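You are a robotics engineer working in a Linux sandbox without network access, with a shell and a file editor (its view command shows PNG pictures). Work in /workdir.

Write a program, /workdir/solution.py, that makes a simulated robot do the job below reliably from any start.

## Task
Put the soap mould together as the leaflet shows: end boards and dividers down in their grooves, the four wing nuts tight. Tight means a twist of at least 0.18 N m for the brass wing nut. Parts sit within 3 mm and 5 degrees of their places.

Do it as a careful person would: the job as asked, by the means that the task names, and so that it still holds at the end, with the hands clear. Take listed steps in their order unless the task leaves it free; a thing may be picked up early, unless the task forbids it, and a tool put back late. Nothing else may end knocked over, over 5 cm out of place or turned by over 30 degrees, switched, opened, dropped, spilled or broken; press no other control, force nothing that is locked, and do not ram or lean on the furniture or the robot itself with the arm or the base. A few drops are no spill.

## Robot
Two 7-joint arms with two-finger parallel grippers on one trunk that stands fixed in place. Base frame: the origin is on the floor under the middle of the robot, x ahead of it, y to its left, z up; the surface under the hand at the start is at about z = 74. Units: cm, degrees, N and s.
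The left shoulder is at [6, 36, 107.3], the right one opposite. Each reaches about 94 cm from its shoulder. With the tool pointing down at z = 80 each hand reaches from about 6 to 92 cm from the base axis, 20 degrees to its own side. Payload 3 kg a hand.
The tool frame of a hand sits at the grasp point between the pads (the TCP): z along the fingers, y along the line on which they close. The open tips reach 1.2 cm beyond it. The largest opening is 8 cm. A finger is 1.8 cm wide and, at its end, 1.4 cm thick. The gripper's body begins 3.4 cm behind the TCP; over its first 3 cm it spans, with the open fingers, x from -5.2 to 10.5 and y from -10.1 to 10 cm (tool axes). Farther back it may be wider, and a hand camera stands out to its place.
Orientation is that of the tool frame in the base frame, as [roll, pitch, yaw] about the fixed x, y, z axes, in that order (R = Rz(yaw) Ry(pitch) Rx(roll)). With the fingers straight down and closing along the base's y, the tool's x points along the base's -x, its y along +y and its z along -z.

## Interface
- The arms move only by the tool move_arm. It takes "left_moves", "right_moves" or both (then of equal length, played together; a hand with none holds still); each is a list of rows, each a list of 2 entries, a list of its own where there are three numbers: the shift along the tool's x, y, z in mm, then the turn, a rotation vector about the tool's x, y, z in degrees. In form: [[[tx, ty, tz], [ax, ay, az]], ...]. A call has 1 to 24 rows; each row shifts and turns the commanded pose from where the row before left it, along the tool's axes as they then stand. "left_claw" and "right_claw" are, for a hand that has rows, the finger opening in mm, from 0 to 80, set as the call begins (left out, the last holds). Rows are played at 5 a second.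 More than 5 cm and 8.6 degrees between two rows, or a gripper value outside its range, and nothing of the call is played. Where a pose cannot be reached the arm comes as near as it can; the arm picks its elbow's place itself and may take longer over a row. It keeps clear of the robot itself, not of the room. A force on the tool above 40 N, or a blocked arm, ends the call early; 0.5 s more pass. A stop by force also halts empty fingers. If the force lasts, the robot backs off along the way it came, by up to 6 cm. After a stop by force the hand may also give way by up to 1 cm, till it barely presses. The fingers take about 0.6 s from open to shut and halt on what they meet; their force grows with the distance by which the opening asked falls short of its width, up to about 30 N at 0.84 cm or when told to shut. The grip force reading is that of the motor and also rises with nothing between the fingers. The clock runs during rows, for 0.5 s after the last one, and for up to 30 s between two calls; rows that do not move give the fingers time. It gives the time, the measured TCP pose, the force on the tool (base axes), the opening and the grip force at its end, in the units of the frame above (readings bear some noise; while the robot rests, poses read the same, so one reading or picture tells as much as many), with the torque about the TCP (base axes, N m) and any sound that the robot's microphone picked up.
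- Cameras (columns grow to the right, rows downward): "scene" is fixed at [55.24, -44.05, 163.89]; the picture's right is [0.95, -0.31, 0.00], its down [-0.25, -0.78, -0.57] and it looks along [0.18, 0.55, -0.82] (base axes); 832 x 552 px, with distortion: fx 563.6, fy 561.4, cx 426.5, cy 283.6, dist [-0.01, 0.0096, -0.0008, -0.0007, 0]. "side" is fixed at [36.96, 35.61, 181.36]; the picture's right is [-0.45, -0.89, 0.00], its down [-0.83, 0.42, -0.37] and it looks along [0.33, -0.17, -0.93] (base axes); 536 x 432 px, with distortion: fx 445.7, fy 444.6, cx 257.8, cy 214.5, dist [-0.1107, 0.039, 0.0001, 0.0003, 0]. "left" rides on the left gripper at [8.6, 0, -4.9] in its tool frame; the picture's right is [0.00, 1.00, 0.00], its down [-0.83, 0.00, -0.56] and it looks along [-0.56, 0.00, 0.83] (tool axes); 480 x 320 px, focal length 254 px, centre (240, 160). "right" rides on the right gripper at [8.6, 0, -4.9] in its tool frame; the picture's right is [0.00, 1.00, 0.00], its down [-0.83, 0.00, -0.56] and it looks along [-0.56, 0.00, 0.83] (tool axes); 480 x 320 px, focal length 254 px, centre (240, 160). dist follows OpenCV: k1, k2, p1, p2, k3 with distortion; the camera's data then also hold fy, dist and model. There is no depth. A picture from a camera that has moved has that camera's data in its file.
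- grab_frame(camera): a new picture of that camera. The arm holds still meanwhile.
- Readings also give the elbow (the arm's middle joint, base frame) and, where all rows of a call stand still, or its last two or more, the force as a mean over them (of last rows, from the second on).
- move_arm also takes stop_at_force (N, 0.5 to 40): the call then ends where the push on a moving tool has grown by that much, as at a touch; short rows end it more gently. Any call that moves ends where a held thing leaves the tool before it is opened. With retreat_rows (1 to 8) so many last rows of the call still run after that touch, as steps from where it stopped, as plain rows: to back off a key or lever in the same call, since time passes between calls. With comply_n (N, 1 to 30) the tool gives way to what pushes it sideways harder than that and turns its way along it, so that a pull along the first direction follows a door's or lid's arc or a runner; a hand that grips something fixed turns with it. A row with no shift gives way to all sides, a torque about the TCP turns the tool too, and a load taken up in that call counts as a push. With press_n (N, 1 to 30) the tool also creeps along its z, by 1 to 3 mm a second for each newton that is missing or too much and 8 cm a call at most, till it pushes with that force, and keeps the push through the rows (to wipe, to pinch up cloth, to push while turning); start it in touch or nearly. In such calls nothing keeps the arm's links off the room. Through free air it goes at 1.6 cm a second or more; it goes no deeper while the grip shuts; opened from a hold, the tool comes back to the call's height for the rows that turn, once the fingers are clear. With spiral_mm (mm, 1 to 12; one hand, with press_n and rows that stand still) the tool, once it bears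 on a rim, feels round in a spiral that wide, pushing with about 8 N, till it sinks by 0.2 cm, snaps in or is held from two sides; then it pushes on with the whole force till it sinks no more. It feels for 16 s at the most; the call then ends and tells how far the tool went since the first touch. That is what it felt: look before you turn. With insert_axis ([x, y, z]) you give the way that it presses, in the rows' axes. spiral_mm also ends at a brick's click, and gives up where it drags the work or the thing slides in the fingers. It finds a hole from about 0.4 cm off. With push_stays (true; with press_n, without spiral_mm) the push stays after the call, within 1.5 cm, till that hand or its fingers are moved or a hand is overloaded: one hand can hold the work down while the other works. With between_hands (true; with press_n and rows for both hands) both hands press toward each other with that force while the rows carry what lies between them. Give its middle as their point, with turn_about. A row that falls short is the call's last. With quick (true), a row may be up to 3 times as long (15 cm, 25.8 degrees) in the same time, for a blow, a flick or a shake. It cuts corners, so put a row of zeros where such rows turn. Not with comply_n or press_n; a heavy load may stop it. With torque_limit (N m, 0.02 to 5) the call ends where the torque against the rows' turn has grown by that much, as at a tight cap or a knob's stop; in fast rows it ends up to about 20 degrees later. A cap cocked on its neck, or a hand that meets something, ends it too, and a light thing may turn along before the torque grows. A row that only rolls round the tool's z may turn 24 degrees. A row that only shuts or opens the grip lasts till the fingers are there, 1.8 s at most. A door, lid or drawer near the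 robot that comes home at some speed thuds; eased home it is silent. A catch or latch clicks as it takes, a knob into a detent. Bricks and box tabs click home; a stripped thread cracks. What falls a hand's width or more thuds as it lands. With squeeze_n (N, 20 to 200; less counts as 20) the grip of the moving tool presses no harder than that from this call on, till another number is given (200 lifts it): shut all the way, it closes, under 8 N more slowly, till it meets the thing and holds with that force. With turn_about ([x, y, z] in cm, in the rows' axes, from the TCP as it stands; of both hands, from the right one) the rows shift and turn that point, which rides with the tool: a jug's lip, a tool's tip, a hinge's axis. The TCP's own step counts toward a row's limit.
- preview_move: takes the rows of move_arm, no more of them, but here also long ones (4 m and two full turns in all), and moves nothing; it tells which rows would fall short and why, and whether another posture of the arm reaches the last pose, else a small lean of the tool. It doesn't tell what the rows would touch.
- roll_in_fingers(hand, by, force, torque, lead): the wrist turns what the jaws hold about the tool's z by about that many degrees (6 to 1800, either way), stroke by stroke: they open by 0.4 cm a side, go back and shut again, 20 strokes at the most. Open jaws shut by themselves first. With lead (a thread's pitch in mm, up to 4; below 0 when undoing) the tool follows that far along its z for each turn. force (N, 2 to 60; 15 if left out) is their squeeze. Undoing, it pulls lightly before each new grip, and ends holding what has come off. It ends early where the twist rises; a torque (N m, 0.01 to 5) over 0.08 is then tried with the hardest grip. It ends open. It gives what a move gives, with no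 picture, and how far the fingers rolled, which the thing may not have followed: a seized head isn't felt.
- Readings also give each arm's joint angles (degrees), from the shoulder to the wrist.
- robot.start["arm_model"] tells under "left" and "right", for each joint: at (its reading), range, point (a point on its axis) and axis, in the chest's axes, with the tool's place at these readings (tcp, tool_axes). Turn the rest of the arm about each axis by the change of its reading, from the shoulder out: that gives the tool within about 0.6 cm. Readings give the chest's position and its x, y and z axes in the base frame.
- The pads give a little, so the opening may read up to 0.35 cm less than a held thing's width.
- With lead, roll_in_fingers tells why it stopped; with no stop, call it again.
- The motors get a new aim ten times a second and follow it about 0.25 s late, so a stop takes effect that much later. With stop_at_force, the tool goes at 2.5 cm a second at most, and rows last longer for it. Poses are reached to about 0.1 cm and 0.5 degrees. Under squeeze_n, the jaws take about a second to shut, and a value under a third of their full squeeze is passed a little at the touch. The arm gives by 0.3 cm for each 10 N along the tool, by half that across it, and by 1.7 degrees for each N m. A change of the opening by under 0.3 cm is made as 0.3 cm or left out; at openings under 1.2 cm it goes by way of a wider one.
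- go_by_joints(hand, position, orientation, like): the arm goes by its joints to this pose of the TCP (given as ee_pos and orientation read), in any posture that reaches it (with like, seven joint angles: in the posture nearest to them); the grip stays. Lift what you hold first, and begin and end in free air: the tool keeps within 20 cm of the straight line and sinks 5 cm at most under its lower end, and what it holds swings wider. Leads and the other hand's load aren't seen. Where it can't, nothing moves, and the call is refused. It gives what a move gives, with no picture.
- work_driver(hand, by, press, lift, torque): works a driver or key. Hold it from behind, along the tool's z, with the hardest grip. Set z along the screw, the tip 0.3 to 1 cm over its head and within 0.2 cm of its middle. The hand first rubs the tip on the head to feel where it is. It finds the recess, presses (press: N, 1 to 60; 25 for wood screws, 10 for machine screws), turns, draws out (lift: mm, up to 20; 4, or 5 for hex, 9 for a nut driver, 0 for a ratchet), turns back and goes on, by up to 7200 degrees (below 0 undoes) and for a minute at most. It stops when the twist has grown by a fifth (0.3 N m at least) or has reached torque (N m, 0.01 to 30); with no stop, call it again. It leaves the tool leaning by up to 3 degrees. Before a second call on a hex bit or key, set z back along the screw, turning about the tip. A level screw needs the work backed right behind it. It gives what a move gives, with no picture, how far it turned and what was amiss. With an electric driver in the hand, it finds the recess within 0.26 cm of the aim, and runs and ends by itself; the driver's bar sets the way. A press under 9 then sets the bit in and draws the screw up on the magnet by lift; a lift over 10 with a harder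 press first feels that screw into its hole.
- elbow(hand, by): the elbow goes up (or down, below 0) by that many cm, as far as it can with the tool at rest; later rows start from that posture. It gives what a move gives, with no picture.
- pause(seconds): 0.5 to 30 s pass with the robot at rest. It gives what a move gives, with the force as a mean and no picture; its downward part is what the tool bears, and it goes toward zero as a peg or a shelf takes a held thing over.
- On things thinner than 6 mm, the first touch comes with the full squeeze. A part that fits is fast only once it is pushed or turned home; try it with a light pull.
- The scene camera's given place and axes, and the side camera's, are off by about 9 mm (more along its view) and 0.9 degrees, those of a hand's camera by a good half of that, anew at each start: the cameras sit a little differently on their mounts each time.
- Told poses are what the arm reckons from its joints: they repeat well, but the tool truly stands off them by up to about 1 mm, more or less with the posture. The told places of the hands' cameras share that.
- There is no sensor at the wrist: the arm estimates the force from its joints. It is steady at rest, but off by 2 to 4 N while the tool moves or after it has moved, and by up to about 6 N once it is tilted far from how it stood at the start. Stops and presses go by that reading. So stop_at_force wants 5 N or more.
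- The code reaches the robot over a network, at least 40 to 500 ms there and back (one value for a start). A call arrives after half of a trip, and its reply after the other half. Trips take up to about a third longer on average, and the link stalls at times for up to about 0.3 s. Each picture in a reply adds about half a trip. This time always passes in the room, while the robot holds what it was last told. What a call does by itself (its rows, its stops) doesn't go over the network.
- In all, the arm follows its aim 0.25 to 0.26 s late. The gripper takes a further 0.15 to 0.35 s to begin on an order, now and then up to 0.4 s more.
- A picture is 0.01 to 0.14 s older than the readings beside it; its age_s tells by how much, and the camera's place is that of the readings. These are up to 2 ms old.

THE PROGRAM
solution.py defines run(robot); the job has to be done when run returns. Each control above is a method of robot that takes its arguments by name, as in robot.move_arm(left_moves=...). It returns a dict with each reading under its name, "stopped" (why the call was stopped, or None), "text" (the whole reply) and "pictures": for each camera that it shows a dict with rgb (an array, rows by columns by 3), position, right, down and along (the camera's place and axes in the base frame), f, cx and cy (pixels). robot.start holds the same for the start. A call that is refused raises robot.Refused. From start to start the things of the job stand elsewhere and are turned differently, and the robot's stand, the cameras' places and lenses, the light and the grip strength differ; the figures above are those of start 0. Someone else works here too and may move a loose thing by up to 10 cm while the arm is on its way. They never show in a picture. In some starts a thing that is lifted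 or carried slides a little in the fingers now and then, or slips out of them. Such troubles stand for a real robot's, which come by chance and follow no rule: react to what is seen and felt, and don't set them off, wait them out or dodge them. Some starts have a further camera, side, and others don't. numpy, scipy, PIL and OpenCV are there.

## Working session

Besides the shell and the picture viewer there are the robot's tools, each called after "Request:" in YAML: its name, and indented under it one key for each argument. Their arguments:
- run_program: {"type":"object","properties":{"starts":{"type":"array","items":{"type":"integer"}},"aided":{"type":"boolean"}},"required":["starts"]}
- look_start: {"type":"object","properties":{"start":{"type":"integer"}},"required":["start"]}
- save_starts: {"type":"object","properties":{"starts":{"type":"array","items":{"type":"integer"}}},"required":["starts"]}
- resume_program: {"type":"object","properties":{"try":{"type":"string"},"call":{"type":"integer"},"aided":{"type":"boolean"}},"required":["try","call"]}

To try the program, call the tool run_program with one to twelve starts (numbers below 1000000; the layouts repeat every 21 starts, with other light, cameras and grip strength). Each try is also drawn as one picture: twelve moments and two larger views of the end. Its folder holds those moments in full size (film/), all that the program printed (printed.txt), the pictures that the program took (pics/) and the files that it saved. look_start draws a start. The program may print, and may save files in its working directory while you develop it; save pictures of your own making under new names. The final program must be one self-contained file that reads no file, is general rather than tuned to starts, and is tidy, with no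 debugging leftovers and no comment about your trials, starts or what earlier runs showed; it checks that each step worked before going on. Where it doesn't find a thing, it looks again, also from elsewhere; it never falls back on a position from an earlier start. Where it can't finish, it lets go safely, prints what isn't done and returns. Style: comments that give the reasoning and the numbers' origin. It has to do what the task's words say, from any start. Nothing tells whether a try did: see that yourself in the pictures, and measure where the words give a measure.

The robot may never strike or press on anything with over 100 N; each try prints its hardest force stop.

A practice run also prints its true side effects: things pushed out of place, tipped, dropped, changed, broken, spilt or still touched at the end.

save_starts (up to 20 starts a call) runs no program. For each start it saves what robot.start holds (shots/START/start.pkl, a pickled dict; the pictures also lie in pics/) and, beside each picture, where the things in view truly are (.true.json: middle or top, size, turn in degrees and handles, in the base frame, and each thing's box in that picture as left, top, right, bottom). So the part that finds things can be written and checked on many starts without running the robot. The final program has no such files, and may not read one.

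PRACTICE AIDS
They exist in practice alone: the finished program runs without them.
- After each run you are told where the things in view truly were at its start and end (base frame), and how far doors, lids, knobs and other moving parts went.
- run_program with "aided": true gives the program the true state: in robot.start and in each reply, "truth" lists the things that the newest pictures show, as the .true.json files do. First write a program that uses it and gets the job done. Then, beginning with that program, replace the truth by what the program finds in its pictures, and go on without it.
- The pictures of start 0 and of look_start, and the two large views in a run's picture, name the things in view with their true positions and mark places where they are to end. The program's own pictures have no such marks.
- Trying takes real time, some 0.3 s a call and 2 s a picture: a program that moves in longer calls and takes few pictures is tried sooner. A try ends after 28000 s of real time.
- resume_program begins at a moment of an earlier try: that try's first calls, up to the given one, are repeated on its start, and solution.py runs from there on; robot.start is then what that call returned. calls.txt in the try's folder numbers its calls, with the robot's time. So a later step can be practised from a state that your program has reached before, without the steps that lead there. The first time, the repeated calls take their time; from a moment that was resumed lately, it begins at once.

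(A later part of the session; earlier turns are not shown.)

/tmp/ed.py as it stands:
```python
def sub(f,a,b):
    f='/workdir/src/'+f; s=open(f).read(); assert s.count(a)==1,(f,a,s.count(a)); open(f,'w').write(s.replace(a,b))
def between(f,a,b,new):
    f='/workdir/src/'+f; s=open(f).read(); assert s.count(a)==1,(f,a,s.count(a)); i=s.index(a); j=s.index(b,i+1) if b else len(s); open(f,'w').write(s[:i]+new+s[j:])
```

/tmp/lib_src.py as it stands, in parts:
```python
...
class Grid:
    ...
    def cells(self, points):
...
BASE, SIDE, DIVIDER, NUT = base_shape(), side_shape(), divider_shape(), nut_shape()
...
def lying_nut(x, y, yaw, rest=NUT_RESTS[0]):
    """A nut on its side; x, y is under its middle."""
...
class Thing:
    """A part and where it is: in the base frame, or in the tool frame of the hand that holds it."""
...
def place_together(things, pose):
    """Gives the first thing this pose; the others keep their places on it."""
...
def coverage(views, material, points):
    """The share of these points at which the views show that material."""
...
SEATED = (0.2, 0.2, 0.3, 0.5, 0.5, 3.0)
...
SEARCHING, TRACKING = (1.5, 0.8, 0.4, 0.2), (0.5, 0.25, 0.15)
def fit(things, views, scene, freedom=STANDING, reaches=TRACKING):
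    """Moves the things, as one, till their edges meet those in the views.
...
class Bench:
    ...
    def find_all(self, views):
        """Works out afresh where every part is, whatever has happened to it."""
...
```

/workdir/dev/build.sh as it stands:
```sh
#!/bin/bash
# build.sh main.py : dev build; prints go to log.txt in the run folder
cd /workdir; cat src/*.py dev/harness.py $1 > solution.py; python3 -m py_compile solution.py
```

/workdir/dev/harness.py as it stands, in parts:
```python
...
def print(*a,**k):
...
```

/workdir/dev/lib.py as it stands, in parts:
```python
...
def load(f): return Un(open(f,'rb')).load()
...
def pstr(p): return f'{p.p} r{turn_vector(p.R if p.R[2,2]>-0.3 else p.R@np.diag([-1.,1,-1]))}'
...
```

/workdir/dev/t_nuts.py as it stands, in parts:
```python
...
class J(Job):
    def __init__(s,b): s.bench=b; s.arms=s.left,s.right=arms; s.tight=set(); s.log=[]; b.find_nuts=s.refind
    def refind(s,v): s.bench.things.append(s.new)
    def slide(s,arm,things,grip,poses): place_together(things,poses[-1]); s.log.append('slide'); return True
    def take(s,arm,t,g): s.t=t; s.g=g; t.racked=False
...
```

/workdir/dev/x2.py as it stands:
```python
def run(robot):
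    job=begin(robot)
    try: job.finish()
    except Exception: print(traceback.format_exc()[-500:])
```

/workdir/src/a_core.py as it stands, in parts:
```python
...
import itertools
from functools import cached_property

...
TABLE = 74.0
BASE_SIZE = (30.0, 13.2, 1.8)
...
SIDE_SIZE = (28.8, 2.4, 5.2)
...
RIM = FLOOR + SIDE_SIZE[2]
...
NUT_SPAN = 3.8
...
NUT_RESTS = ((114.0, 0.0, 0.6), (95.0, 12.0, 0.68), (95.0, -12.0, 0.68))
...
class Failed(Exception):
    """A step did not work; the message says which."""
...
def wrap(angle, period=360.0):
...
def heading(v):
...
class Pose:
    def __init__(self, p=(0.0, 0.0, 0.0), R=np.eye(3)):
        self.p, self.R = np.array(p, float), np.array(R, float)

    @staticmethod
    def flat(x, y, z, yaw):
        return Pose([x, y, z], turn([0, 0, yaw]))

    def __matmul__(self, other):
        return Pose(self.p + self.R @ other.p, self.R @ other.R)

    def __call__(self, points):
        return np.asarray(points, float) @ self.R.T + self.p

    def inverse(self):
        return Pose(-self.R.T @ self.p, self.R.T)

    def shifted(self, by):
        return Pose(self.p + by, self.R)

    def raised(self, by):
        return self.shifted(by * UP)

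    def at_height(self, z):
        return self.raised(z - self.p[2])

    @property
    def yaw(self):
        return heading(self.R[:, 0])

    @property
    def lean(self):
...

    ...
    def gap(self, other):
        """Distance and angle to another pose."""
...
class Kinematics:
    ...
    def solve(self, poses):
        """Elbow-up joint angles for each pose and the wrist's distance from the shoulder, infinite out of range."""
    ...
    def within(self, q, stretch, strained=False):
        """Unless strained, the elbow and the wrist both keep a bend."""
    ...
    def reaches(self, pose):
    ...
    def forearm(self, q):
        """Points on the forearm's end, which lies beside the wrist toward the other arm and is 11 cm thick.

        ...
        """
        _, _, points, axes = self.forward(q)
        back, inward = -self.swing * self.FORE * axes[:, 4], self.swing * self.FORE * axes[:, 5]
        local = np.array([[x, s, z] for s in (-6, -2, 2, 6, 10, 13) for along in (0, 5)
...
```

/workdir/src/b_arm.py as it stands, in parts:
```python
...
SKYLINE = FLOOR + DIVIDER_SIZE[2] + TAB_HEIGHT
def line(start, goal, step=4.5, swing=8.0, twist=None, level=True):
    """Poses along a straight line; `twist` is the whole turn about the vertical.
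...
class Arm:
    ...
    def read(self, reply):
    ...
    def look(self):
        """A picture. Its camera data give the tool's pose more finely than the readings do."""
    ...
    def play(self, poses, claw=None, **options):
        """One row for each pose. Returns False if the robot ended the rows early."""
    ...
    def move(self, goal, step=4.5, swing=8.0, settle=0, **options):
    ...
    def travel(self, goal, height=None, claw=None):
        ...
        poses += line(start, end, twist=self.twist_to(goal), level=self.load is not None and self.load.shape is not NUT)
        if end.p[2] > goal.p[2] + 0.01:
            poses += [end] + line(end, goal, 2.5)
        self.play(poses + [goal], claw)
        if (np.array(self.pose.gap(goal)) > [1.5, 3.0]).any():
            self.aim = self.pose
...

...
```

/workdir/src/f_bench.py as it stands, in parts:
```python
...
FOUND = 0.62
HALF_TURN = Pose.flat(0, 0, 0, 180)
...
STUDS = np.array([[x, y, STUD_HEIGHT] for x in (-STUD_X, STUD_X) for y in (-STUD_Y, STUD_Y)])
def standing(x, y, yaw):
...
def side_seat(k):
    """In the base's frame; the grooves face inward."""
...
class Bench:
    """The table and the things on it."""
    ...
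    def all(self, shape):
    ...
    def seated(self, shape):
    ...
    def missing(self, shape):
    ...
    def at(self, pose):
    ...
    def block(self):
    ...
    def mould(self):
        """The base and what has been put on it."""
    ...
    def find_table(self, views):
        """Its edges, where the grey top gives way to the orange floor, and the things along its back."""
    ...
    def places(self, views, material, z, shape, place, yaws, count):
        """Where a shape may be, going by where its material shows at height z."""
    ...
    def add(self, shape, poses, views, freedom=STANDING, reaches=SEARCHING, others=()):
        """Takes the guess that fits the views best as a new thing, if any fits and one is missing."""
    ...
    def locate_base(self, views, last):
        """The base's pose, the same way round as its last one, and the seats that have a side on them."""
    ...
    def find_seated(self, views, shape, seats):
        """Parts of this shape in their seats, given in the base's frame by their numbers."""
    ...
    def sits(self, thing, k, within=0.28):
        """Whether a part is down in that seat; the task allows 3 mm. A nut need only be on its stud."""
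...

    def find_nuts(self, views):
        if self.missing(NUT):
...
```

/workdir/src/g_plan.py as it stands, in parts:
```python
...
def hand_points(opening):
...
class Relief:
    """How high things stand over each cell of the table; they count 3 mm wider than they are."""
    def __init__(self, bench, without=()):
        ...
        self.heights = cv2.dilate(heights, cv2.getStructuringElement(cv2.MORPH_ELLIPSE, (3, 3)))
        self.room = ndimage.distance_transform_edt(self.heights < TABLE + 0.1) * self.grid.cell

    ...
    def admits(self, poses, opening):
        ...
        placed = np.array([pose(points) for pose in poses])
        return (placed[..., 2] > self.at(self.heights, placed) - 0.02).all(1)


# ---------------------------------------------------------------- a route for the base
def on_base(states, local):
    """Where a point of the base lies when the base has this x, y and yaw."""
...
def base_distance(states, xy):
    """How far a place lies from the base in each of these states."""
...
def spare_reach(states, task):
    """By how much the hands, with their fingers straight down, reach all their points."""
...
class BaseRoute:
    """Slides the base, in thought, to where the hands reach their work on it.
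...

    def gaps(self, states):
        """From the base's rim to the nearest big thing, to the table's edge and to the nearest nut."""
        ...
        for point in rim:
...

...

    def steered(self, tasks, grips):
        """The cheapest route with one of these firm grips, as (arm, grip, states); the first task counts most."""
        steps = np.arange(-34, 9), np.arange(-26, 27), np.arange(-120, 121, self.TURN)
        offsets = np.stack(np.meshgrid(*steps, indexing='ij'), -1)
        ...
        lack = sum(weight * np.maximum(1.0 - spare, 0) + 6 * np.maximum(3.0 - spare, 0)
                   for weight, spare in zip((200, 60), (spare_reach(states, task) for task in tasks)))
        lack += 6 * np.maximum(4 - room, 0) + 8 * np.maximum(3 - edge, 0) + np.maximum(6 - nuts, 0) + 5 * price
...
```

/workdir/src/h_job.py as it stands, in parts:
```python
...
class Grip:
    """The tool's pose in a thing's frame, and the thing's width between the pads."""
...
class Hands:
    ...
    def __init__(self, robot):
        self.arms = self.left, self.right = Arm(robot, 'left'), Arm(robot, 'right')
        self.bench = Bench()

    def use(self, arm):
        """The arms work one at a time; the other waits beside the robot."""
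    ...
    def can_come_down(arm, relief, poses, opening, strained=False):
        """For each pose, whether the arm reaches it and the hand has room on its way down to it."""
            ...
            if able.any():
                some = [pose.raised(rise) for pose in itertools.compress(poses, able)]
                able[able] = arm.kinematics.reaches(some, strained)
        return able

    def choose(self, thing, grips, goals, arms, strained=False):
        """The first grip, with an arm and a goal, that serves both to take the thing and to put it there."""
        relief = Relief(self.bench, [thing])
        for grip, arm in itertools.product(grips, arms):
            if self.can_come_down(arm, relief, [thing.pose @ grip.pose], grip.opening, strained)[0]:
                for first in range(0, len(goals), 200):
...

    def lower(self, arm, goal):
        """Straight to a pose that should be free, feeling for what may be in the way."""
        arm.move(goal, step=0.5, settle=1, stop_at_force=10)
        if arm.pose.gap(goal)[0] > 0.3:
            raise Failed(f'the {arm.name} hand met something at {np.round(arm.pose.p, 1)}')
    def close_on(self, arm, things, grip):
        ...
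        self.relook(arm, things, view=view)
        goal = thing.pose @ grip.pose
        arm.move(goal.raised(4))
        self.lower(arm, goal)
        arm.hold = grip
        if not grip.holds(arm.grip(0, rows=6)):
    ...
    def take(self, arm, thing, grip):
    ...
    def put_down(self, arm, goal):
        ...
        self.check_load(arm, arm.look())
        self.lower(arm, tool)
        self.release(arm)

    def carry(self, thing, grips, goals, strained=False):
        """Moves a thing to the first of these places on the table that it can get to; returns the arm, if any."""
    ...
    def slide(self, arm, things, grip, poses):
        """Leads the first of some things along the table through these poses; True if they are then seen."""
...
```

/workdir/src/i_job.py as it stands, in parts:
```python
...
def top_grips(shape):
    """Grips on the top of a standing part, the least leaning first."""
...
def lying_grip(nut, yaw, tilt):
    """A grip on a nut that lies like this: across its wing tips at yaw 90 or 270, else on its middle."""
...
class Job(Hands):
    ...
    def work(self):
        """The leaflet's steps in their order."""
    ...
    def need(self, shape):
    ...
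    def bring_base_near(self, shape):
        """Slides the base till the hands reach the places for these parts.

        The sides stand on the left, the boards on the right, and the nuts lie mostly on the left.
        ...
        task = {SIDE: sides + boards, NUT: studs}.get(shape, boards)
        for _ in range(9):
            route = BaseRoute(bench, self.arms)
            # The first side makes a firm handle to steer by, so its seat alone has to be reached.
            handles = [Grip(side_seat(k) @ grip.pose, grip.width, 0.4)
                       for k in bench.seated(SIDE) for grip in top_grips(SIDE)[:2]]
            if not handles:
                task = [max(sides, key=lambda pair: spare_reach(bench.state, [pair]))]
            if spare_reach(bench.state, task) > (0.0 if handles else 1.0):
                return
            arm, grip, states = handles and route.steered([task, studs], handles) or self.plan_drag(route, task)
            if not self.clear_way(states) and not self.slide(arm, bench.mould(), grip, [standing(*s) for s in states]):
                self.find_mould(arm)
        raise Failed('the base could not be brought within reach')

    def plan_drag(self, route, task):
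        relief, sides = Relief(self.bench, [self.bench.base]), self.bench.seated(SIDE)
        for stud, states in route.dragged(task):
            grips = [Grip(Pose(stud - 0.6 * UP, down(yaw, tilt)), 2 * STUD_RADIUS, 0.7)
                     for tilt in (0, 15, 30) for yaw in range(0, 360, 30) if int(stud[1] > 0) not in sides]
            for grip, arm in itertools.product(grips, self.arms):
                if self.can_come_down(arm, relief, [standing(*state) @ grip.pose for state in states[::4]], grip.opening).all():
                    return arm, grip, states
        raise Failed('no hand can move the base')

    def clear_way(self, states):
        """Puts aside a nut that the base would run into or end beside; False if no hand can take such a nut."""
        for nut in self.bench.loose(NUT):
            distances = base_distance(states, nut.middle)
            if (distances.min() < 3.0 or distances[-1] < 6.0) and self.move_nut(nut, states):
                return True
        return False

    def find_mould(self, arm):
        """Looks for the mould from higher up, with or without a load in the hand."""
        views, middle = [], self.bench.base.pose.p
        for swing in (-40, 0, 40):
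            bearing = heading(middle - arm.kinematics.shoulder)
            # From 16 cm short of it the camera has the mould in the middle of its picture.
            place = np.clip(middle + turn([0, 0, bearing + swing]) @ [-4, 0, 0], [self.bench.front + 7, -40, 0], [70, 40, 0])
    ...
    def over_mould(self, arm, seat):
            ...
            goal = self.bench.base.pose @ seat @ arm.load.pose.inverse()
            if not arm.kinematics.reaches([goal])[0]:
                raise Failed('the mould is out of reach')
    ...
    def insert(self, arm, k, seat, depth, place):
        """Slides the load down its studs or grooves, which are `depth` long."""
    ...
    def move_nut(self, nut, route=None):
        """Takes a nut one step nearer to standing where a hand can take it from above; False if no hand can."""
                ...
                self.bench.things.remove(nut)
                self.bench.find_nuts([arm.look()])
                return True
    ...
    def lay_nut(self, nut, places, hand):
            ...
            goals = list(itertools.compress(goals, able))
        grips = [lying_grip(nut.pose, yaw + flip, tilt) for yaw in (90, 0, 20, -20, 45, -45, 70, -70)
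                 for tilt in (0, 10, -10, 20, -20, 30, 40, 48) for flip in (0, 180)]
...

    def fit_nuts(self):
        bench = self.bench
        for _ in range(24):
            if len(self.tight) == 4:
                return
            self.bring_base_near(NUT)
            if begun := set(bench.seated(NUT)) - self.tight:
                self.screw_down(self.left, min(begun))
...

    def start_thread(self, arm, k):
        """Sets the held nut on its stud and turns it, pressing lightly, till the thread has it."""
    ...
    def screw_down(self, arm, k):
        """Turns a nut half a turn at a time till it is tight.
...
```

```bash
cd /workdir && python3 - <<'E'
import sys; sys.path.insert(0,'/tmp')
from ed import *
sub('a_core.py','-self.swing * self.FORE * axes[:, 4], self.swing * self.FORE * axes[:, 5]','-self.swing * axes[:, 4], self.swing * axes[:, 5]')
sub('b_arm.py','''        if end.p[2] > goal.p[2] + 0.01:
            poses += [end] + line(end, goal, 2.5)
        self.play(poses + [goal], claw)
''','''        descent = line(end, goal, 2.5) if end.p[2] > goal.p[2] + 0.01 else []
        if np.linalg.norm(goal.tool_lean) < 18:
            self.play(poses + [end] + descent + descent[-1:], claw)
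        elif self.play(poses + [end], claw):
            # Behind a leaning hand the forearm comes low, and lower still with a drooping elbow.
            if abs(self.joints[2]) > 8:
                self.read(self.robot.elbow(hand=self.name, by=10))
            self.play(descent + descent[-1:])
''')
sub('g_plan.py','''        self.room = ndimage''','''        # The points on the forearm lie up to 4 cm apart.
        self.wide = cv2.dilate(heights, cv2.getStructuringElement(cv2.MORPH_ELLIPSE, (19, 19)))
        self.room = ndimage''')
sub('g_plan.py','''        return (placed[..., 2] > self.at(self.heights, placed) - 0.02).all(1)
''','''        return (placed[..., 2] > self.at(self.heights, placed) - 0.02).all(1)

    def admits_arm(self, points):
        return (points[..., 2] > self.at(self.wide, points)).all(1)
''')
sub('h_job.py','''                some = [pose.raised(rise) for pose in itertools.compress(poses, able)]
                able[able] = arm.kinematics.reaches(some, strained)
''','''                q, stretch = arm.kinematics.solve([pose.raised(rise) for pose in itertools.compress(poses, able)])
                able[able] = arm.kinematics.within(q, stretch, strained) & relief.admits_arm(arm.kinematics.forearm(q))
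''')
sub('i_job.py','arm.kinematics.reaches([goal])[0]','arm.kinematics.reaches(goal)')
# steering with wishes
between('g_plan.py','    def gaps(self, states):','    @staticmethod\n    def price','''    @staticmethod
    def nearest(states, distance):
        """The least that a function of places gives along the base's rim."""
        half = np.array(BASE_SIZE[:2]) / 2
        rim = [half * [t, s] for s in (-1, 1) for t in np.linspace(-1, 1, 25)]
        rim += [half * [s, t] for s in (-1, 1) for t in np.linspace(-1, 1, 11)]
        return reduce(np.minimum, (distance(on_base(states, point)) for point in rim))

    def gaps(self, states):
        """From the base's rim to the nearest big thing, to the table's edge and to the nearest nut."""
        nuts = [base_distance(states, nut) - NUT_SPAN / 2 for nut in self.nuts]
        return (self.nearest(states, lambda xy: self.relief.at(self.relief.room, xy)),
                self.nearest(states, self.bench.inside), reduce(np.minimum, nuts, np.full(states.shape[:-1], 20.0)))

    def spare_room(self, states, points):
        """How far the base stays from these points of a hand and its arm, with 2 cm in hand."""
        free = np.ones(self.bench.fine.shape, bool)
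        free[tuple(self.bench.fine.cells(points[points[:, 2] < SKYLINE + 0.5]).T)] = False
        room = ndimage.distance_transform_edt(free) * self.bench.fine.cell
        return self.nearest(states, lambda xy: self.relief.at(room, xy)) - 2.0

''')
sub('a_core.py','from functools import cached_property','from functools import cached_property, reduce')
between('g_plan.py','    def steered(self','        steps = ','''    def steered(self, wishes):
        """The cheapest route with a side as a firm handle, as (arm, grip, states).

        A wish is a weight and a function that gives, for states, the cm to spare.
        """
        grips = [Grip(side_seat(k) @ grip.pose, grip.width, 0.4) for k in self.bench.seated(SIDE) for grip in top_grips(SIDE)[:2]]
''')
sub('g_plan.py','np.arange(-34, 9), np.arange(-26, 27), np.arange(-120, 121, self.TURN)','np.arange(-34, 13), np.arange(-38, 39), np.arange(-120, 121, self.TURN)')
sub('g_plan.py','''                   for weight, spare in zip((200, 60), (spare_reach(states, task) for task in tasks)))''','''                   for weight, spare in ((weight, wish(states)) for weight, wish in wishes))''')
between('i_job.py','''            # The first side makes a firm handle''','    def plan_drag','''            # The first side makes a firm handle to steer by, so its seat alone has to be reached.
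            handle = bool(bench.seated(SIDE))
            if not handle:
                task = [max(sides, key=lambda pair: spare_reach(bench.state, [pair]))]
            if spare_reach(bench.state, task) > (0.0 if handle else 1.0):
                return
            wishes = [(200, lambda states: spare_reach(states, task)), (60, lambda states: spare_reach(states, studs))]
            self.move_base(*(handle and route.steered(wishes) or self.plan_drag(route, task)))
        raise Failed('the base could not be brought within reach')

    def move_base(self, arm, grip, states):
        """Follows a route, unless a nut has to be put aside first; True if it did."""
        if self.clear_way(states):
            return False
        if not self.slide(arm, self.bench.mould(), grip, [standing(*state) for state in states]):
            self.find_mould(arm)
        return True

    def make_room(self, thing, grips):
        """Slides the mould out of the way of a hand that is to take a thing; returns its route."""
        bench = self.bench
        relief = Relief(bench, bench.mould() + [thing])
        for strained, grip, arm in itertools.product((False, True), grips, self.arms):
            pose = thing.pose @ grip.pose
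            if self.can_come_down(arm, relief, [pose], grip.opening, strained)[0]:
                points = np.r_[pose(hand_points(grip.opening)), arm.kinematics.forearm(arm.kinematics.solve([pose])[0])[0]]
                for _ in range(5):
                    route = BaseRoute(bench, self.arms)
                    plan = route.steered([(200, lambda states: route.spare_room(states, points))])
                    if not plan or route.spare_room(plan[2][-1], points) < 0:
                        break
                    if self.move_base(*plan):
                        return plan[2]
        raise Failed(f'no hand can take the {thing.shape.name}')

''')
between('i_job.py','        grips = [lying_grip(nut.pose, yaw + flip, tilt) for yaw in (90','    def fit_nuts','''        grips = self.any_grips(nut)
        return self.carry(nut, grips, goals) or self.carry(nut, grips, goals, strained=True)

    def any_grips(self, nut):
        """All ways to take a nut, the surest first."""
        if nut.pose.lean < 20:
            return top_grips(NUT)
        ways = [(yaw + flip, tilt) for yaw in (90, 0, 20, -20, 45, -45, 70, -70)
                for tilt in (0, 10, -10, 20, -20, 30) for flip in (0, 180)]
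        # The hand gets farthest when it leans by 45 degrees straight away from its shoulder.
        ways += [(heading(nut.middle - arm.kinematics.shoulder) + 180 + yaw - nut.pose.yaw, tilt)
                 for tilt in (35, 40, 45, 50) for yaw in (0, 10, -10) for arm in self.arms]
        return [lying_grip(nut.pose, yaw, tilt) for yaw, tilt in ways]

''')
between('i_job.py','''            self.bring_base_near(NUT)
            if begun''','    def start_thread','''            begun = set(bench.seated(NUT)) - self.tight
            # The nut that was moved last is seen through first.
            nuts = [] if begun else sorted(self.need(NUT)[::-1], key=lambda nut: nut.pose.lean > 20)
            ready = [(arm, nut, grip) for arm in self.arms for nut in nuts if nut.pose.lean < 20 for grip in top_grips(NUT)[:2]
                     if self.can_come_down(arm, Relief(bench, [nut]), [nut.pose @ grip.pose], grip.opening)[0]]
            if (begun or ready) and self.bring_base_near(NUT):
                continue
            if begun:
                self.screw_down(self.left, min(begun))
                continue
            # The left hand reaches all studs, so those nearest the right one are kept for last.
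            free = sorted({0, 1, 2, 3} - self.tight, key=lambda k: spare_reach(bench.state, [(self.right, STUDS[k])]))
            ready = [(plan, k) for plan in ready for k in free if spare_reach(bench.state, [(plan[0], STUDS[k])]) > 0]
            if ready:
                plan, k = ready[0]
                self.take(*plan)
                self.start_thread(plan[0], k)
            elif not any(self.move_nut(nut) for nut in nuts):
                self.move_nut(nuts[0], self.make_room(nuts[0], self.any_grips(nuts[0])))
        raise Failed('the wing nuts are not all on')

''')
sub('i_job.py','''        for _ in range(9):
            route = BaseRoute(bench, self.arms)''','''        for moves in range(9):
            route = BaseRoute(bench, self.arms)''')
sub('i_job.py','''(0.0 if handle else 1.0):
                return
''','''(0.0 if handle else 1.0):
                return moves > 0
''')
sub('i_job.py','''        """Slides the base till the hands reach the places for these parts.
''','''        """Slides the base till the hands reach the places for these parts; True if anything was moved.
''')
sub('i_job.py','''        for _ in range(24):
            if len(self.tight)''','''        for _ in range(40):
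            if len(self.tight)''')
sub('i_job.py','self.bench.find_nuts([arm.look()])','self.bench.find_nuts([arm.look()], [nut.pose])')
between('f_bench.py','    def find_nuts(self',None,'''    def find_nuts(self, views, expected=()):
        def guesses():
            yield from expected
            yield from self.places(views, 'brass', TABLE + 0.6, NUT, lying_nut, np.arange(0, 360, 12), 8)
            yield from self.places(views, 'brass', TABLE + 1.0, NUT, standing, np.arange(0, 180, 12), 8)
        for pose in guesses() if self.missing(NUT) else ():
            x, y, _ = Thing(NUT, pose).middle
            self.add(NUT, [lying_nut(x, y, pose.yaw, rest) for rest in NUT_RESTS] + [standing(x, y, pose.yaw)], views)
            if not self.missing(NUT):
                break
''')
# put_down, tried grips
sub('h_job.py','''    def lower(self, arm, goal):''','''    def lower(self, arm, goal, within=0.3):''')
sub('h_job.py','''        if arm.pose.gap(goal)[0] > 0.3:''','''        if arm.pose.gap(goal)[0] > within:''')
sub('h_job.py','''        self.lower(arm, tool)
''','''        # It may hang a little lower in the fingers than it was taken.
        self.lower(arm, tool, within=1.0)
''')
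sub('h_job.py','''        self.bench = Bench()
''','''        self.bench = Bench()
        self.tried = []
''')
sub('h_job.py','''        relief = Relief(self.bench, [thing])
        for grip, arm in itertools.product(grips, arms):
''','''        def tries(grip):
            return sum((np.array((thing.pose @ grip.pose).gap(pose)) < [1.0, 12.0]).all() for pose in self.tried)
        relief = Relief(self.bench, [thing])
        # If a thing lies where it was gripped before, that grip did not work.
        for grip, arm in itertools.product(sorted(grips, key=tries), arms):
''')
sub('h_job.py','''        goal = thing.pose @ grip.pose
        arm.move(goal.raised(4))
''','''        goal = thing.pose @ grip.pose
        self.tried.append(goal)
        arm.move(goal.raised(4))
''')
E
sed -i 's/def refind(s,v)/def refind(s,v,e)/; s/s.tight=set(); s.log/s.tight=set(); s.tried=[]; s.log/' dev/t_nuts.py; sed -i 's/s.tight=set()$/s.tight=set(); s.tried=[]/' dev/lib.py
sed -i "s/s.log.append('slide')/s.log.append('slide'+str(tuple(int(x) for x in s.bench.state)).replace(' ',''))/" dev/t_nuts.py
cd dev && (python3 t_nuts.py 0 1 2 3 4 5 6 7 8 9 10 > /tmp/o1.txt 2>&1 & python3 t_nuts.py 11 12 13 14 15 16 17 18 19 20 > /tmp/o2.txt 2>&1; wait; cat /tmp/o1.txt /tmp/o2.txt | sed 's/,s[0-9.]*//g; s/\[[^]]*\]//g; s/l:t34,w3.8^/^/g; s/,w3.8//g')
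```

```text
0 28 slide(59,9,-88) l:t0 ^ L l:t0 ^ L ^ L slide(70,37,-12) l:t45,w2.0 ^ L
1 3 l:t20,w2.0 ^ L l:t0,w2.0 ^ L ^ L ^ L
2 5 slide(61,4,89) ^ L l:t10 ^ L l:t0 ^ L l:t0 ^ L
3 35 slide(74,-3,15) l:t0,w2.0 slide(64,4,-88) ^ L l:t30,w2.0 ^ L l:t0,w2.0 ^ L slide(66,-3,-92) l:t35,w2.0 ^ l:t0^ slide(66,11,-92) L
4 6 slide(61,3,91) l:t10 ^ L l:t0 ^ L l:t0 ^ L l:t0 ^ L
5 10 ^ l:t0 slide(63,3,89) L ^ L l:t20,w2.0 ^ L l:t20 ^ L
6 7 slide(79,10,0) slide(63,4,88) l:t10 ^ L l:t10,w2.0 ^ L l:t10 ^ L l:t0 ^ L
7 23 l:t10 slide(62,4,92) ^ L l:t10 ^ L ^ L slide(71,-4,168) l:t35,w2.0 ^ l:t0^ slide(68,6,-120) L
8 10 l:t0,w2.0 slide(85,16,100) slide(81,20,106) l:t0 l:t0,w2.0 l:t10 slide(61,4,90) ^ L ^ L ^ L l:t0 ^ L
9 9 l:t10 slide(75,9,-172) l:t0,w2.0 l:t0 ^ slide(61,4,-92) L ^ L ^ L ^ L
10 31 slide(61,3,-92) l:t0 ^ L l:t0 ^ L l:t0 ^ L slide(62,-4,-96) l:t30,w2.0 ^ l:t0^ slide(61,3,-92) L
11 25 l:t0,w2.0 slide(61,3,-89) ^ L l:t20,w2.0 ^ L l:t0 ^ L slide(61,22,-89) r:t35,w2.0 r:t34^ L
12 8 l:t0,w2.0 slide(61,9,98) ^ L l:t0 ^ L l:t10 ^ L l:t0 ^ L
13 31 l:t0 ^ slide(61,3,89) L ^ L l:t0 ^ L slide(61,-19,89) l:t40,w2.0 ^ slide(61,3,89) slide(61,-17,89) l:t0^ slide(61,3,89) L
14 6 slide(61,4,-91) l:t20,w2.0 ^ L l:t10 ^ L ^ L ^ L
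15 5 slide(61,4,-91) ^ L l:t0,w2.0 ^ L l:t0 ^ L ^ L
16 8 l:t0 slide(61,7,-89) ^ L l:t10 ^ L l:t0 ^ L l:t0 ^ L
17 38 l:t0 r:t34^ l:t0^ slide(61,3,-89) L ^ L slide(61,21,-89) r:t35,w2.0 r:t34^ L slide(62,29,-85) ^ L
18 8 l:t30,w2.0 slide(61,3,-92) slide(61,3,-92) ^ L l:t0,w2.0 ^ L ^ L l:t0 ^ L
19 5 l:t30,w2.0 ^ L l:t30,w2.0 ^ L ^ L l:t0 ^ L
20 8 slide(61,3,86) l:t20,w2.0 ^ L l:t30,w2.0 ^ L l:t10,w2.0 ^ L l:t0 ^ L
```

```bash
cd /workdir && dev/py <<'E'
views,b=load('/workdir/runs/033_start24/survey_985.pkl')
known=b.things; print([(t.shape.name,t.seat) for t in known if t.seat is not None])
base=b.base
for k in (0,1):
    top=(base.pose@side_seat(k))(np.c_[np.linspace(-11,11,12),np.full(12,-0.3),np.full(12,5.2)])
    t=Thing(SIDE,base.pose@side_seat(k)); s1=fit([t],views,[base],SEATED,SEARCHING[2:])
    t=Thing(SIDE,base.pose@side_seat(k)); s2=fit([t],views,[x for x in known if not(x.shape is SIDE and x.seat==k)],SEATED,SEARCHING[2:])
    print(k,coverage(views,'beech top',top),s1,s2,pstr(base.pose.inverse()@t.pose))
views,b=load('/workdir/runs/033_start24/survey_39.pkl'); b.find_all(views); base=b.base
for k in (0,1):
    top=(base.pose@side_seat(k))(np.c_[np.linspace(-11,11,12),np.full(12,-0.3),np.full(12,5.2)]); print(coverage(views,'beech top',top))
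E
```

```text
[('side', 0), ('side', 1), ('divider', 1), ('divider', 2), ('divider', 3), ('divider', 4), ('end board', 0), ('end board', 5), ('wing nut', 1), ('wing nut', 0), ('wing nut', 3), ('wing nut', 2)]
0 0.904676 0.7765042979942693 0.8933566433566433 [ 0.041 -4.75   1.891] r[-0.058  0.063  0.07 ]
1 0.9064949 0.6025316455696202 0.8733459357277883 [-0.018  4.673  1.861] r[  -0.006    0.423 -179.9  ]
  base [77.5 -6.5 74. ] [0.97]
  add slotted block [ 74.246 -33.89   75.187] [0.94]
  add end board [ 69.042 -42.39   77.376] [0.96]
  add divider [ 71.05  -38.949  78.263] [0.91]
  add divider [ 73.118 -35.528  78.262] [0.89]
  add divider [ 75.205 -32.111  78.263] [0.95]
  add divider [ 77.252 -28.666  78.267] [0.92]
  add end board [ 79.345 -25.268  77.349] [0.97]
  add side [72.408 26.518 76.576] [0.84 0.69]
  add side [74.069 33.95  76.568] [0.62 0.88]
  add wing nut [68.913 10.312 74.666] [0.89 0.68 0.66 0.38]
  add wing nut [78.394 11.81  74.659] [0.89 0.76 0.69 0.29]
  add wing nut [91.619 26.921 74.594] [0.86 0.72 0.64 0.56]
  add wing nut [ 57.754 -51.576  74.609] [0.48 0.52 0.42 0.24]
  add wing nut [89.232 14.682 74.604] [0.87 0.62 0.69 0.47]
0.0
0.0
```

```bash
cd /workdir && python3 - <<'E'
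import sys; sys.path.insert(0,'/tmp')
from ed import *
between('f_bench.py','    def locate_base(self','    def find_block','''    def locate_mould(self, views, mould):
        """Moves the base, and what was on it when last seen, to where the views show it, the same way round."""
        base = mould[0]
        last = base.pose

        def guesses():
            yield from [last] if last else []
            for z in (TABLE + 1, RIM - 2):
                yield from self.places(views, 'filled', z, BASE, standing, np.arange(0, 180, 2), 3)
        parts = [(thing.shape, last.inverse() @ thing.pose) for thing in mould[1:]]
        # A side may have got on to its studs unnoticed.
        builds = [parts] + [parts + [(SIDE, side_seat(k))] for k in (0, 1) if last and len(parts) < 2]
        for pose in guesses():
            if last and abs(wrap(pose.yaw - last.yaw)) > 90:
                pose = pose @ HALF_TURN
            groups = [[Thing(BASE, pose)] + [Thing(shape, pose @ place) for shape, place in build] for build in builds]
            shares = [fit(group, views, self.things, reaches=SEARCHING) for group in groups]
            print('  base', pose.p, np.round(shares, 2))
            if max(shares) > FOUND:
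                base.pose = last or Pose()
                return place_together(mould, groups[np.argmax(shares)][0].pose)
        raise Failed('the base was not found')

    def follow_mould(self, views, holder):
        """Finds the mould again while a hand holds a part."""
        known, mould = self.things, self.mould()
        self.things = [thing for thing in known if thing.holder == holder]
        try:
            self.locate_mould(views, mould)
        finally:
            self.things = known

''')
between('f_bench.py','    def find_seated(self','    def sits','''    def find_seated(self, views, shape, seats, others=()):
        """Parts of this shape in their seats, given in the base's frame by their numbers."""
        for k, poses in seats.items():
            thing = self.add(shape, [self.base.pose @ pose for pose in poses], views, SEATED, SEARCHING[2:], others)
            if thing and self.sits(thing, k):
                thing.seat = k

''')
between('f_bench.py','        last_base, last_block = ','        if len(self.mould()) == 3:','''        mould, last_block = self.mould() if self.base else [Thing(BASE, None)], self.block and self.block.pose
        known, self.things = self.things, []
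        if self.front is None:
            self.find_table(views)
        try:
            self.locate_mould(views, mould)
        except Failed:
            self.things = known
            raise
        self.things, pose = mould[:1], mould[0].pose
        rim = np.linspace([-11, -0.3, SIDE_SIZE[2]], [11, -0.3, SIDE_SIZE[2]], 12)
        seats = {k: [side_seat(k)] for k in (0, 1) if coverage(views, 'beech top', (pose @ side_seat(k))(rim)) > 0.5}
        self.find_seated(views, SIDE, seats, [thing for thing in mould[1:] if thing.shape is not SIDE])
''')
E
dev/py <<'E' | grep -v "add [edw]\|brass"
for f in ('033_start24/survey_985','033_start24/survey_39','033_start24/survey_487'):
    views,b=load(f'/workdir/runs/{f}.pkl'); b.find_all(views); print([(t.shape.name[0],t.seat) for t in b.things])
E
grep -n "locate_base" -r src dev/harness.py; dev/build.sh dev/x2.py
```

```text
  base [65.322  4.384 73.959] [0.87]
  add side [60.581  4.459 78.43 ] [0.9]
  add side [69.988  4.249 78.392] [0.9]
  add slotted block [ 74.232 -33.882  75.038] [0.92]
[('b', None), ('s', 0), ('s', 1), ('d', 1), ('d', 2), ('d', 3), ('d', 4), ('e', 0), ('e', 5), ('w', 0), ('w', 1), ('w', 2), ('w', 3), ('s', None)]
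  base [77.5 -6.5 74. ] [0.97]
  add slotted block [ 74.246 -33.89   75.187] [0.94]
  add side [72.408 26.518 76.576] [0.84 0.69]
  add side [74.069 33.95  76.568] [0.62 0.88]
[('b', None), ('s', None), ('e', None), ('d', None), ('d', None), ('d', None), ('d', None), ('e', None), ('s', None), ('s', None), ('w', None), ('w', None), ('w', None), ('w', None)]
  base [66.704 10.316 74.05 ] [0.9]
  add side [61.96  10.708 78.443] [0.94]
  add side [71.403 10.317 78.401] [0.91]
  add slotted block [ 74.248 -33.887  75.058] [0.89]
[('b', None), ('s', 0), ('s', 1), ('d', 1), ('d', 2), ('d', 3), ('d', 4), ('e', 0), ('e', 5), ('w', 1), ('s', None), ('w', None), ('w', None), ('w', None)]
```

Request:
run_program:
  starts: [21,34,32,38,28,31]

```text
start 21: the program ran to its end; ended at 17 s after 11 calls; force stops 0; side effects: none; picture: runs/035_start21/film.png
truly, at the start (base frame, cm): mould base middle [69.6, 13.1, 77.8], turned -40.0 degrees; mould side middle [75.0, 48.7, 76.6], turned 3.0 degrees; mould side middle [71.6, 65.2, 76.6], turned -174.0 degrees; end board middle [68.3, -9.6, 77.4], turned -63.0 degrees; mould divider middle [70.0, -13.2, 78.3], turned -63.0 degrees; mould divider middle [71.8, -16.8, 78.3], turned -63.0 degrees; mould divider middle [73.6, -20.3, 78.3], turned -63.0 degrees; mould divider middle [75.4, -23.9, 78.3], turned -63.0 degrees; end board middle [77.2, -27.5, 77.4], turned -63.0 degrees; brass wing nut middle [83.1, 39.7, 74.6], turned -178.0 degrees; brass wing nut middle [67.0, 55.1, 74.6], turned 113.0 degrees; brass wing nut middle [76.8, 34.1, 74.6], turned -100.0 degrees; brass wing nut middle [91.5, 13.3, 74.6], turned 28.0 degrees; slotted block middle [72.7, -18.5, 75.2], turned -63.0 degrees
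truly, at the end (base frame, cm): mould base middle [69.6, 13.1, 77.8], turned -40.0 degrees; mould side middle [75.0, 48.7, 76.6], turned 3.0 degrees; mould side middle [71.6, 65.2, 76.6], turned -174.0 degrees; end board middle [68.3, -9.6, 77.4], turned -63.0 degrees; mould divider middle [70.0, -13.2, 78.3], turned -63.0 degrees; mould divider middle [71.8, -16.8, 78.3], turned -63.0 degrees; mould divider middle [73.6, -20.3, 78.3], turned -63.0 degrees; mould divider middle [75.4, -23.9, 78.3], turned -63.0 degrees; end board middle [77.2, -27.5, 77.4], turned -63.0 degrees; brass wing nut middle [83.1, 39.7, 74.6], turned -178.0 degrees; brass wing nut middle [67.0, 55.1, 74.6], turned 113.0 degrees; brass wing nut middle [76.8, 34.1, 74.6], turned -100.0 degrees; brass wing nut middle [91.5, 13.3, 74.6], turned 28.0 degrees; slotted block middle [72.7, -18.5, 75.2], turned -63.0 degrees
{self.force} Tz{self.torque[2]} o{self.opening} q{self.joints.round().astype(int).tolist()}'.replace(', ',',')+(f' STOP {self.stopped[:70]}' if self.stopped else '')+''.join(' SOUND '+l for l in PROXY.lastmove['text'].split('\n') if 'sound' in l.lower() or 'hear' in l.lower()))
                                                                                                                                                                               ~~~~~^^^^
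IndexError: list index out of range
 (11)

start 34: the program ran to its end; ended at 17 s after 12 calls; force stops 0; side effects: none; picture: runs/035_start34/film.png
truly, at the start (base frame, cm): mould base middle [73.0, -4.9, 77.8], turned 174.0 degrees; mould side middle [74.0, 34.5, 76.6], turned 0.0 degrees; mould side middle [70.0, 43.5, 76.6], turned 180.0 degrees; end board middle [81.6, -19.7, 77.4], turned -96.0 degrees; mould divider middle [81.2, -23.7, 78.3], turned -96.0 degrees; mould divider middle [80.7, -27.7, 78.3], turned -96.0 degrees; mould divider middle [80.3, -31.6, 78.3], turned -96.0 degrees; mould divider middle [79.8, -35.6, 78.3], turned -96.0 degrees; end board middle [79.4, -39.6, 77.4], turned -96.0 degrees; brass wing nut middle [64.2, 20.9, 74.6], turned 153.0 degrees; brass wing nut middle [79.4, 28.8, 74.6], turned 155.0 degrees; brass wing nut middle [89.4, 7.3, 74.6], turned -116.0 degrees; brass wing nut middle [69.6, 10.0, 74.6], turned 134.0 degrees; slotted block middle [80.5, -29.6, 75.2], turned -96.0 degrees
truly, at the end (base frame, cm): mould base middle [73.0, -4.9, 77.8], turned 174.0 degrees; mould side middle [74.0, 34.5, 76.6], turned 0.0 degrees; mould side middle [70.0, 43.5, 76.6], turned 180.0 degrees; end board middle [81.6, -19.7, 77.4], turned -96.0 degrees; mould divider middle [81.2, -23.7, 78.3], turned -96.0 degrees; mould divider middle [80.7, -27.7, 78.3], turned -96.0 degrees; mould divider middle [80.3, -31.6, 78.3], turned -96.0 degrees; mould divider middle [79.8, -35.6, 78.3], turned -96.0 degrees; end board middle [79.4, -39.6, 77.4], turned -96.0 degrees; brass wing nut middle [64.2, 20.9, 74.6], turned 153.0 degrees; brass wing nut middle [79.4, 28.8, 74.6], turned 155.0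 degrees; brass wing nut middle [89.4, 7.3, 74.6], turned -116.0 degrees; brass wing nut middle [69.6, 10.0, 74.6], turned 134.0 degrees; slotted block middle [80.5, -29.6, 75.2], turned -96.0 degrees
{self.force} Tz{self.torque[2]} o{self.opening} q{self.joints.round().astype(int).tolist()}'.replace(', ',',')+(f' STOP {self.stopped[:70]}' if self.stopped else '')+''.join(' SOUND '+l for l in PROXY.lastmove['text'].split('\n') if 'sound' in l.lower() or 'hear' in l.lower()))
                                                                                                                                                                               ~~~~~^^^^
IndexError: list index out of range
 (12)

start 32: the program ran to its end; ended at 18 s after 12 calls; force stops 0; side effects: none; picture: runs/035_start32/film.png
truly, at the start (base frame, cm): mould base middle [75.0, 1.0, 77.8], turned -90.0 degrees; mould side middle [75.6, 30.9, 76.6], turned 3.0 degrees; mould side middle [72.4, 44.6, 76.6], turned 179.0 degrees; end board middle [80.5, -19.3, 77.4], turned -81.0 degrees; mould divider middle [81.1, -23.3, 78.3], turned -81.0 degrees; mould divider middle [81.8, -27.2, 78.3], turned -81.0 degrees; mould divider middle [82.4, -31.2, 78.3], turned -81.0 degrees; mould divider middle [83.0, -35.1, 78.3], turned -81.0 degrees; end board middle [83.6, -39.1, 77.4], turned -81.0 degrees; brass wing nut middle [75.5, 22.0, 74.6], turned -40.0 degrees; brass wing nut middle [89.0, 22.6, 74.6], turned 174.0 degrees; brass wing nut middle [87.4, -5.0, 74.6], turned -9.0 degrees; brass wing nut middle [58.8, 5.3, 74.6], turned -176.0 degrees; slotted block middle [82.1, -29.2, 75.2], turned -81.0 degrees
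truly, at the end (base frame, cm): mould base middle [75.0, 1.0, 77.8], turned -90.0 degrees; mould side middle [75.6, 30.9, 76.6], turned 3.0 degrees; mould side middle [72.4, 44.6, 76.6], turned 179.0 degrees; end board middle [80.5, -19.3, 77.4], turned -81.0 degrees; mould divider middle [81.1, -23.3, 78.3], turned -81.0 degrees; mould divider middle [81.8, -27.2, 78.3], turned -81.0 degrees; mould divider middle [82.4, -31.2, 78.3], turned -81.0 degrees; mould divider middle [83.0, -35.1, 78.3], turned -81.0 degrees; end board middle [83.6, -39.1, 77.4], turned -81.0 degrees; brass wing nut middle [75.5, 22.0, 74.6], turned -40.0 degrees; brass wing nut middle [89.0, 22.6, 74.6], turned 174.0 degrees; brass wing nut middle [87.4, -5.0, 74.6], turned -9.0 degrees; brass wing nut middle [58.8, 5.3, 74.6], turned -176.0 degrees; slotted block middle [82.1, -29.2, 75.2], turned -81.0 degrees; leaflet middle [106.4, -2.5, 87.3], turned -96.0 degrees
{self.force} Tz{self.torque[2]} o{self.opening} q{self.joints.round().astype(int).tolist()}'.replace(', ',',')+(f' STOP {self.stopped[:70]}' if self.stopped else '')+''.join(' SOUND '+l for l in PROXY.lastmove['text'].split('\n') if 'sound' in l.lower() or 'hear' in l.lower()))
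                                                                                                                                                                               ~~~~~^^^^
IndexError: list index out of range
 (12)

start 38: the program ran to its end; ended at 19 s after 12 calls; force stops 0; side effects: none; picture: runs/035_start38/film.png
truly, at the start (base frame, cm): mould base middle [75.0, -4.5, 77.8], turned -90.0 degrees; mould side middle [82.6, 24.4, 76.6], turned 175.0 degrees; mould side middle [72.6, 35.3, 76.6], turned -20.0 degrees; end board middle [72.4, -29.1, 77.4], turned -117.0 degrees; mould divider middle [70.5, -32.6, 78.3], turned -117.0 degrees; mould divider middle [68.7, -36.2, 78.3], turned -117.0 degrees; mould divider middle [66.9, -39.7, 78.3], turned -117.0 degrees; mould divider middle [65.1, -43.3, 78.3], turned -117.0 degrees; end board middle [63.2, -46.9, 77.4], turned -117.0 degrees; brass wing nut middle [62.7, 17.9, 74.6], turned -69.0 degrees; brass wing nut middle [87.2, -5.8, 74.6], turned 89.0 degrees; brass wing nut middle [85.5, 3.8, 74.6], turned -84.0 degrees; brass wing nut middle [59.3, -1.1, 74.6], turned -69.0 degrees; slotted block middle [67.8, -38.0, 75.2], turned -117.0 degrees
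truly, at the end (base frame, cm): mould base middle [75.0, -4.5, 77.8], turned -90.0 degrees; mould side middle [82.6, 24.4, 76.6], turned 175.0 degrees; mould side middle [72.6, 35.3, 76.6], turned -20.0 degrees; end board middle [72.4, -29.1, 77.4], turned -117.0 degrees; mould divider middle [70.5, -32.6, 78.3], turned -117.0 degrees; mould divider middle [68.7, -36.2, 78.3], turned -117.0 degrees; mould divider middle [66.9, -39.7, 78.3], turned -117.0 degrees; mould divider middle [65.1, -43.3, 78.3], turned -117.0 degrees; end board middle [63.2, -46.9, 77.4], turned -117.0 degrees; brass wing nut middle [62.7, 17.9, 74.6], turned -69.0 degrees; brass wing nut middle [87.2, -5.8, 74.6], turned 89.0 degrees; brass wing nut middle [85.5, 3.8, 74.6], turned -84.0 degrees; brass wing nut middle [59.3, -1.1, 74.6], turned -69.0 degrees; slotted block middle [67.8, -38.0, 75.2], turned -117.0 degrees; leaflet middle [107.3, -12.7, 87.3], turned -101.0 degrees
{self.force} Tz{self.torque[2]} o{self.opening} q{self.joints.round().astype(int).tolist()}'.replace(', ',',')+(f' STOP {self.stopped[:70]}' if self.stopped else '')+''.join(' SOUND '+l for l in PROXY.lastmove['text'].split('\n') if 'sound' in l.lower() or 'hear' in l.lower()))
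                                                                                                                                                                               ~~~~~^^^^
IndexError: list index out of range
 (12)

start 28: the program ran to its end; ended at 17 s after 11 calls; force stops 0; side effects: none; picture: runs/035_start28/film.png
truly, at the start (base frame, cm): mould base middle [73.0, 7.9, 77.8], turned 92.0 degrees; mould side middle [78.0, 37.0, 76.6], turned 8.0 degrees; mould side middle [77.6, 55.5, 76.6], turned 149.0 degrees; end board middle [66.4, -16.6, 77.4], turned -89.0 degrees; mould divider middle [66.5, -20.6, 78.3], turned -89.0 degrees; mould divider middle [66.5, -24.6, 78.3], turned -89.0 degrees; mould divider middle [66.6, -28.6, 78.3], turned -89.0 degrees; mould divider middle [66.6, -32.6, 78.3], turned -89.0 degrees; end board middle [66.7, -36.6, 77.4], turned -89.0 degrees; brass wing nut middle [90.4, 14.4, 74.6], turned -149.0 degrees; brass wing nut middle [87.2, 26.7, 74.6], turned -94.0 degrees; brass wing nut middle [71.4, 25.5, 74.6], turned 0.0 degrees; brass wing nut middle [76.8, 28.5, 74.6], turned -141.0 degrees; slotted block middle [66.6, -26.6, 75.2], turned -89.0 degrees
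truly, at the end (base frame, cm): mould base middle [73.0, 7.9, 77.8], turned 92.0 degrees; mould side middle [78.0, 37.0, 76.6], turned 8.0 degrees; mould side middle [77.6, 55.5, 76.6], turned 149.0 degrees; end board middle [66.4, -16.6, 77.4], turned -89.0 degrees; mould divider middle [66.5, -20.6, 78.3], turned -89.0 degrees; mould divider middle [66.5, -24.6, 78.3], turned -89.0 degrees; mould divider middle [66.6, -28.6, 78.3], turned -89.0 degrees; mould divider middle [66.6, -32.6, 78.3], turned -89.0 degrees; end board middle [66.7, -36.6, 77.4], turned -89.0 degrees; brass wing nut middle [90.4, 14.4, 74.6], turned -149.0 degrees; brass wing nut middle [87.2, 26.7, 74.6], turned -94.0 degrees; brass wing nut middle [71.4, 25.5, 74.6], turned 0.0 degrees; brass wing nut middle [76.8, 28.5, 74.6], turned -141.0 degrees; slotted block middle [66.6, -26.6, 75.2], turned -89.0 degrees
{self.force} Tz{self.torque[2]} o{self.opening} q{self.joints.round().astype(int).tolist()}'.replace(', ',',')+(f' STOP {self.stopped[:70]}' if self.stopped else '')+''.join(' SOUND '+l for l in PROXY.lastmove['text'].split('\n') if 'sound' in l.lower() or 'hear' in l.lower()))
                                                                                                                                                                               ~~~~~^^^^
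IndexError: list index out of range
 (11)

start 31: the program ran to its end; ended at 22 s after 12 calls; force stops 0; side effects: none; picture: runs/035_start31/film.png
truly, at the start (base frame, cm): mould base middle [76.8, 13.6, 77.8], turned -92.0 degrees; mould side middle [71.8, 48.0, 76.6], turned -1.0 degrees; mould side middle [65.1, 66.3, 76.6], turned -111.0 degrees; end board middle [79.9, -8.8, 77.4], turned -93.0 degrees; mould divider middle [79.7, -12.8, 78.3], turned -93.0 degrees; mould divider middle [79.5, -16.8, 78.3], turned -93.0 degrees; mould divider middle [79.3, -20.8, 78.3], turned -93.0 degrees; mould divider middle [79.1, -24.8, 78.3], turned -93.0 degrees; end board middle [78.9, -28.8, 77.4], turned -93.0 degrees; brass wing nut middle [61.3, 26.2, 74.6], turned 23.0 degrees; brass wing nut middle [76.2, 40.1, 74.6], turned 110.0 degrees; brass wing nut middle [83.6, 32.9, 74.6], turned -4.0 degrees; brass wing nut middle [90.9, 25.0, 74.6], turned 40.0 degrees
truly, at the end (base frame, cm): mould base middle [76.8, 13.6, 77.8], turned -92.0 degrees; mould side middle [71.8, 48.0, 76.6], turned -1.0 degrees; mould side middle [65.1, 66.3, 76.6], turned -111.0 degrees; end board middle [79.9, -8.8, 77.4], turned -93.0 degrees; mould divider middle [79.7, -12.8, 78.3], turned -93.0 degrees; mould divider middle [79.5, -16.8, 78.3], turned -93.0 degrees; mould divider middle [79.3, -20.8, 78.3], turned -93.0 degrees; mould divider middle [79.1, -24.8, 78.3], turned -93.0 degrees; end board middle [78.9, -28.8, 77.4], turned -93.0 degrees; brass wing nut middle [61.3, 26.2, 74.6], turned 23.0 degrees; brass wing nut middle [76.2, 40.1, 74.6], turned 110.0 degrees; brass wing nut middle [83.6, 32.9, 74.6], turned -4.0 degrees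; brass wing nut middle [90.9, 25.0, 74.6], turned 40.0 degrees; slotted block middle [79.4, -18.8, 75.2], turned -93.0 degrees
{self.force} Tz{self.torque[2]} o{self.opening} q{self.joints.round().astype(int).tolist()}'.replace(', ',',')+(f' STOP {self.stopped[:70]}' if self.stopped else '')+''.join(' SOUND '+l for l in PROXY.lastmove['text'].split('\n') if 'sound' in l.lower() or 'hear' in l.lower()))
                                                                                                                                                                               ~~~~~^^^^
IndexError: list index out of range
 (12)
```

```bash
cd /workdir && python3 - <<'E'
import sys; sys.path.insert(0,'/tmp')
from ed import *
sub('b_arm.py','self.play(descent + descent[-1:])\n','self.play(descent + [goal])\n')
E
cp /tmp/ed.py dev/ed.py; dev/build.sh dev/x2.py
```

```text
(no output)
```

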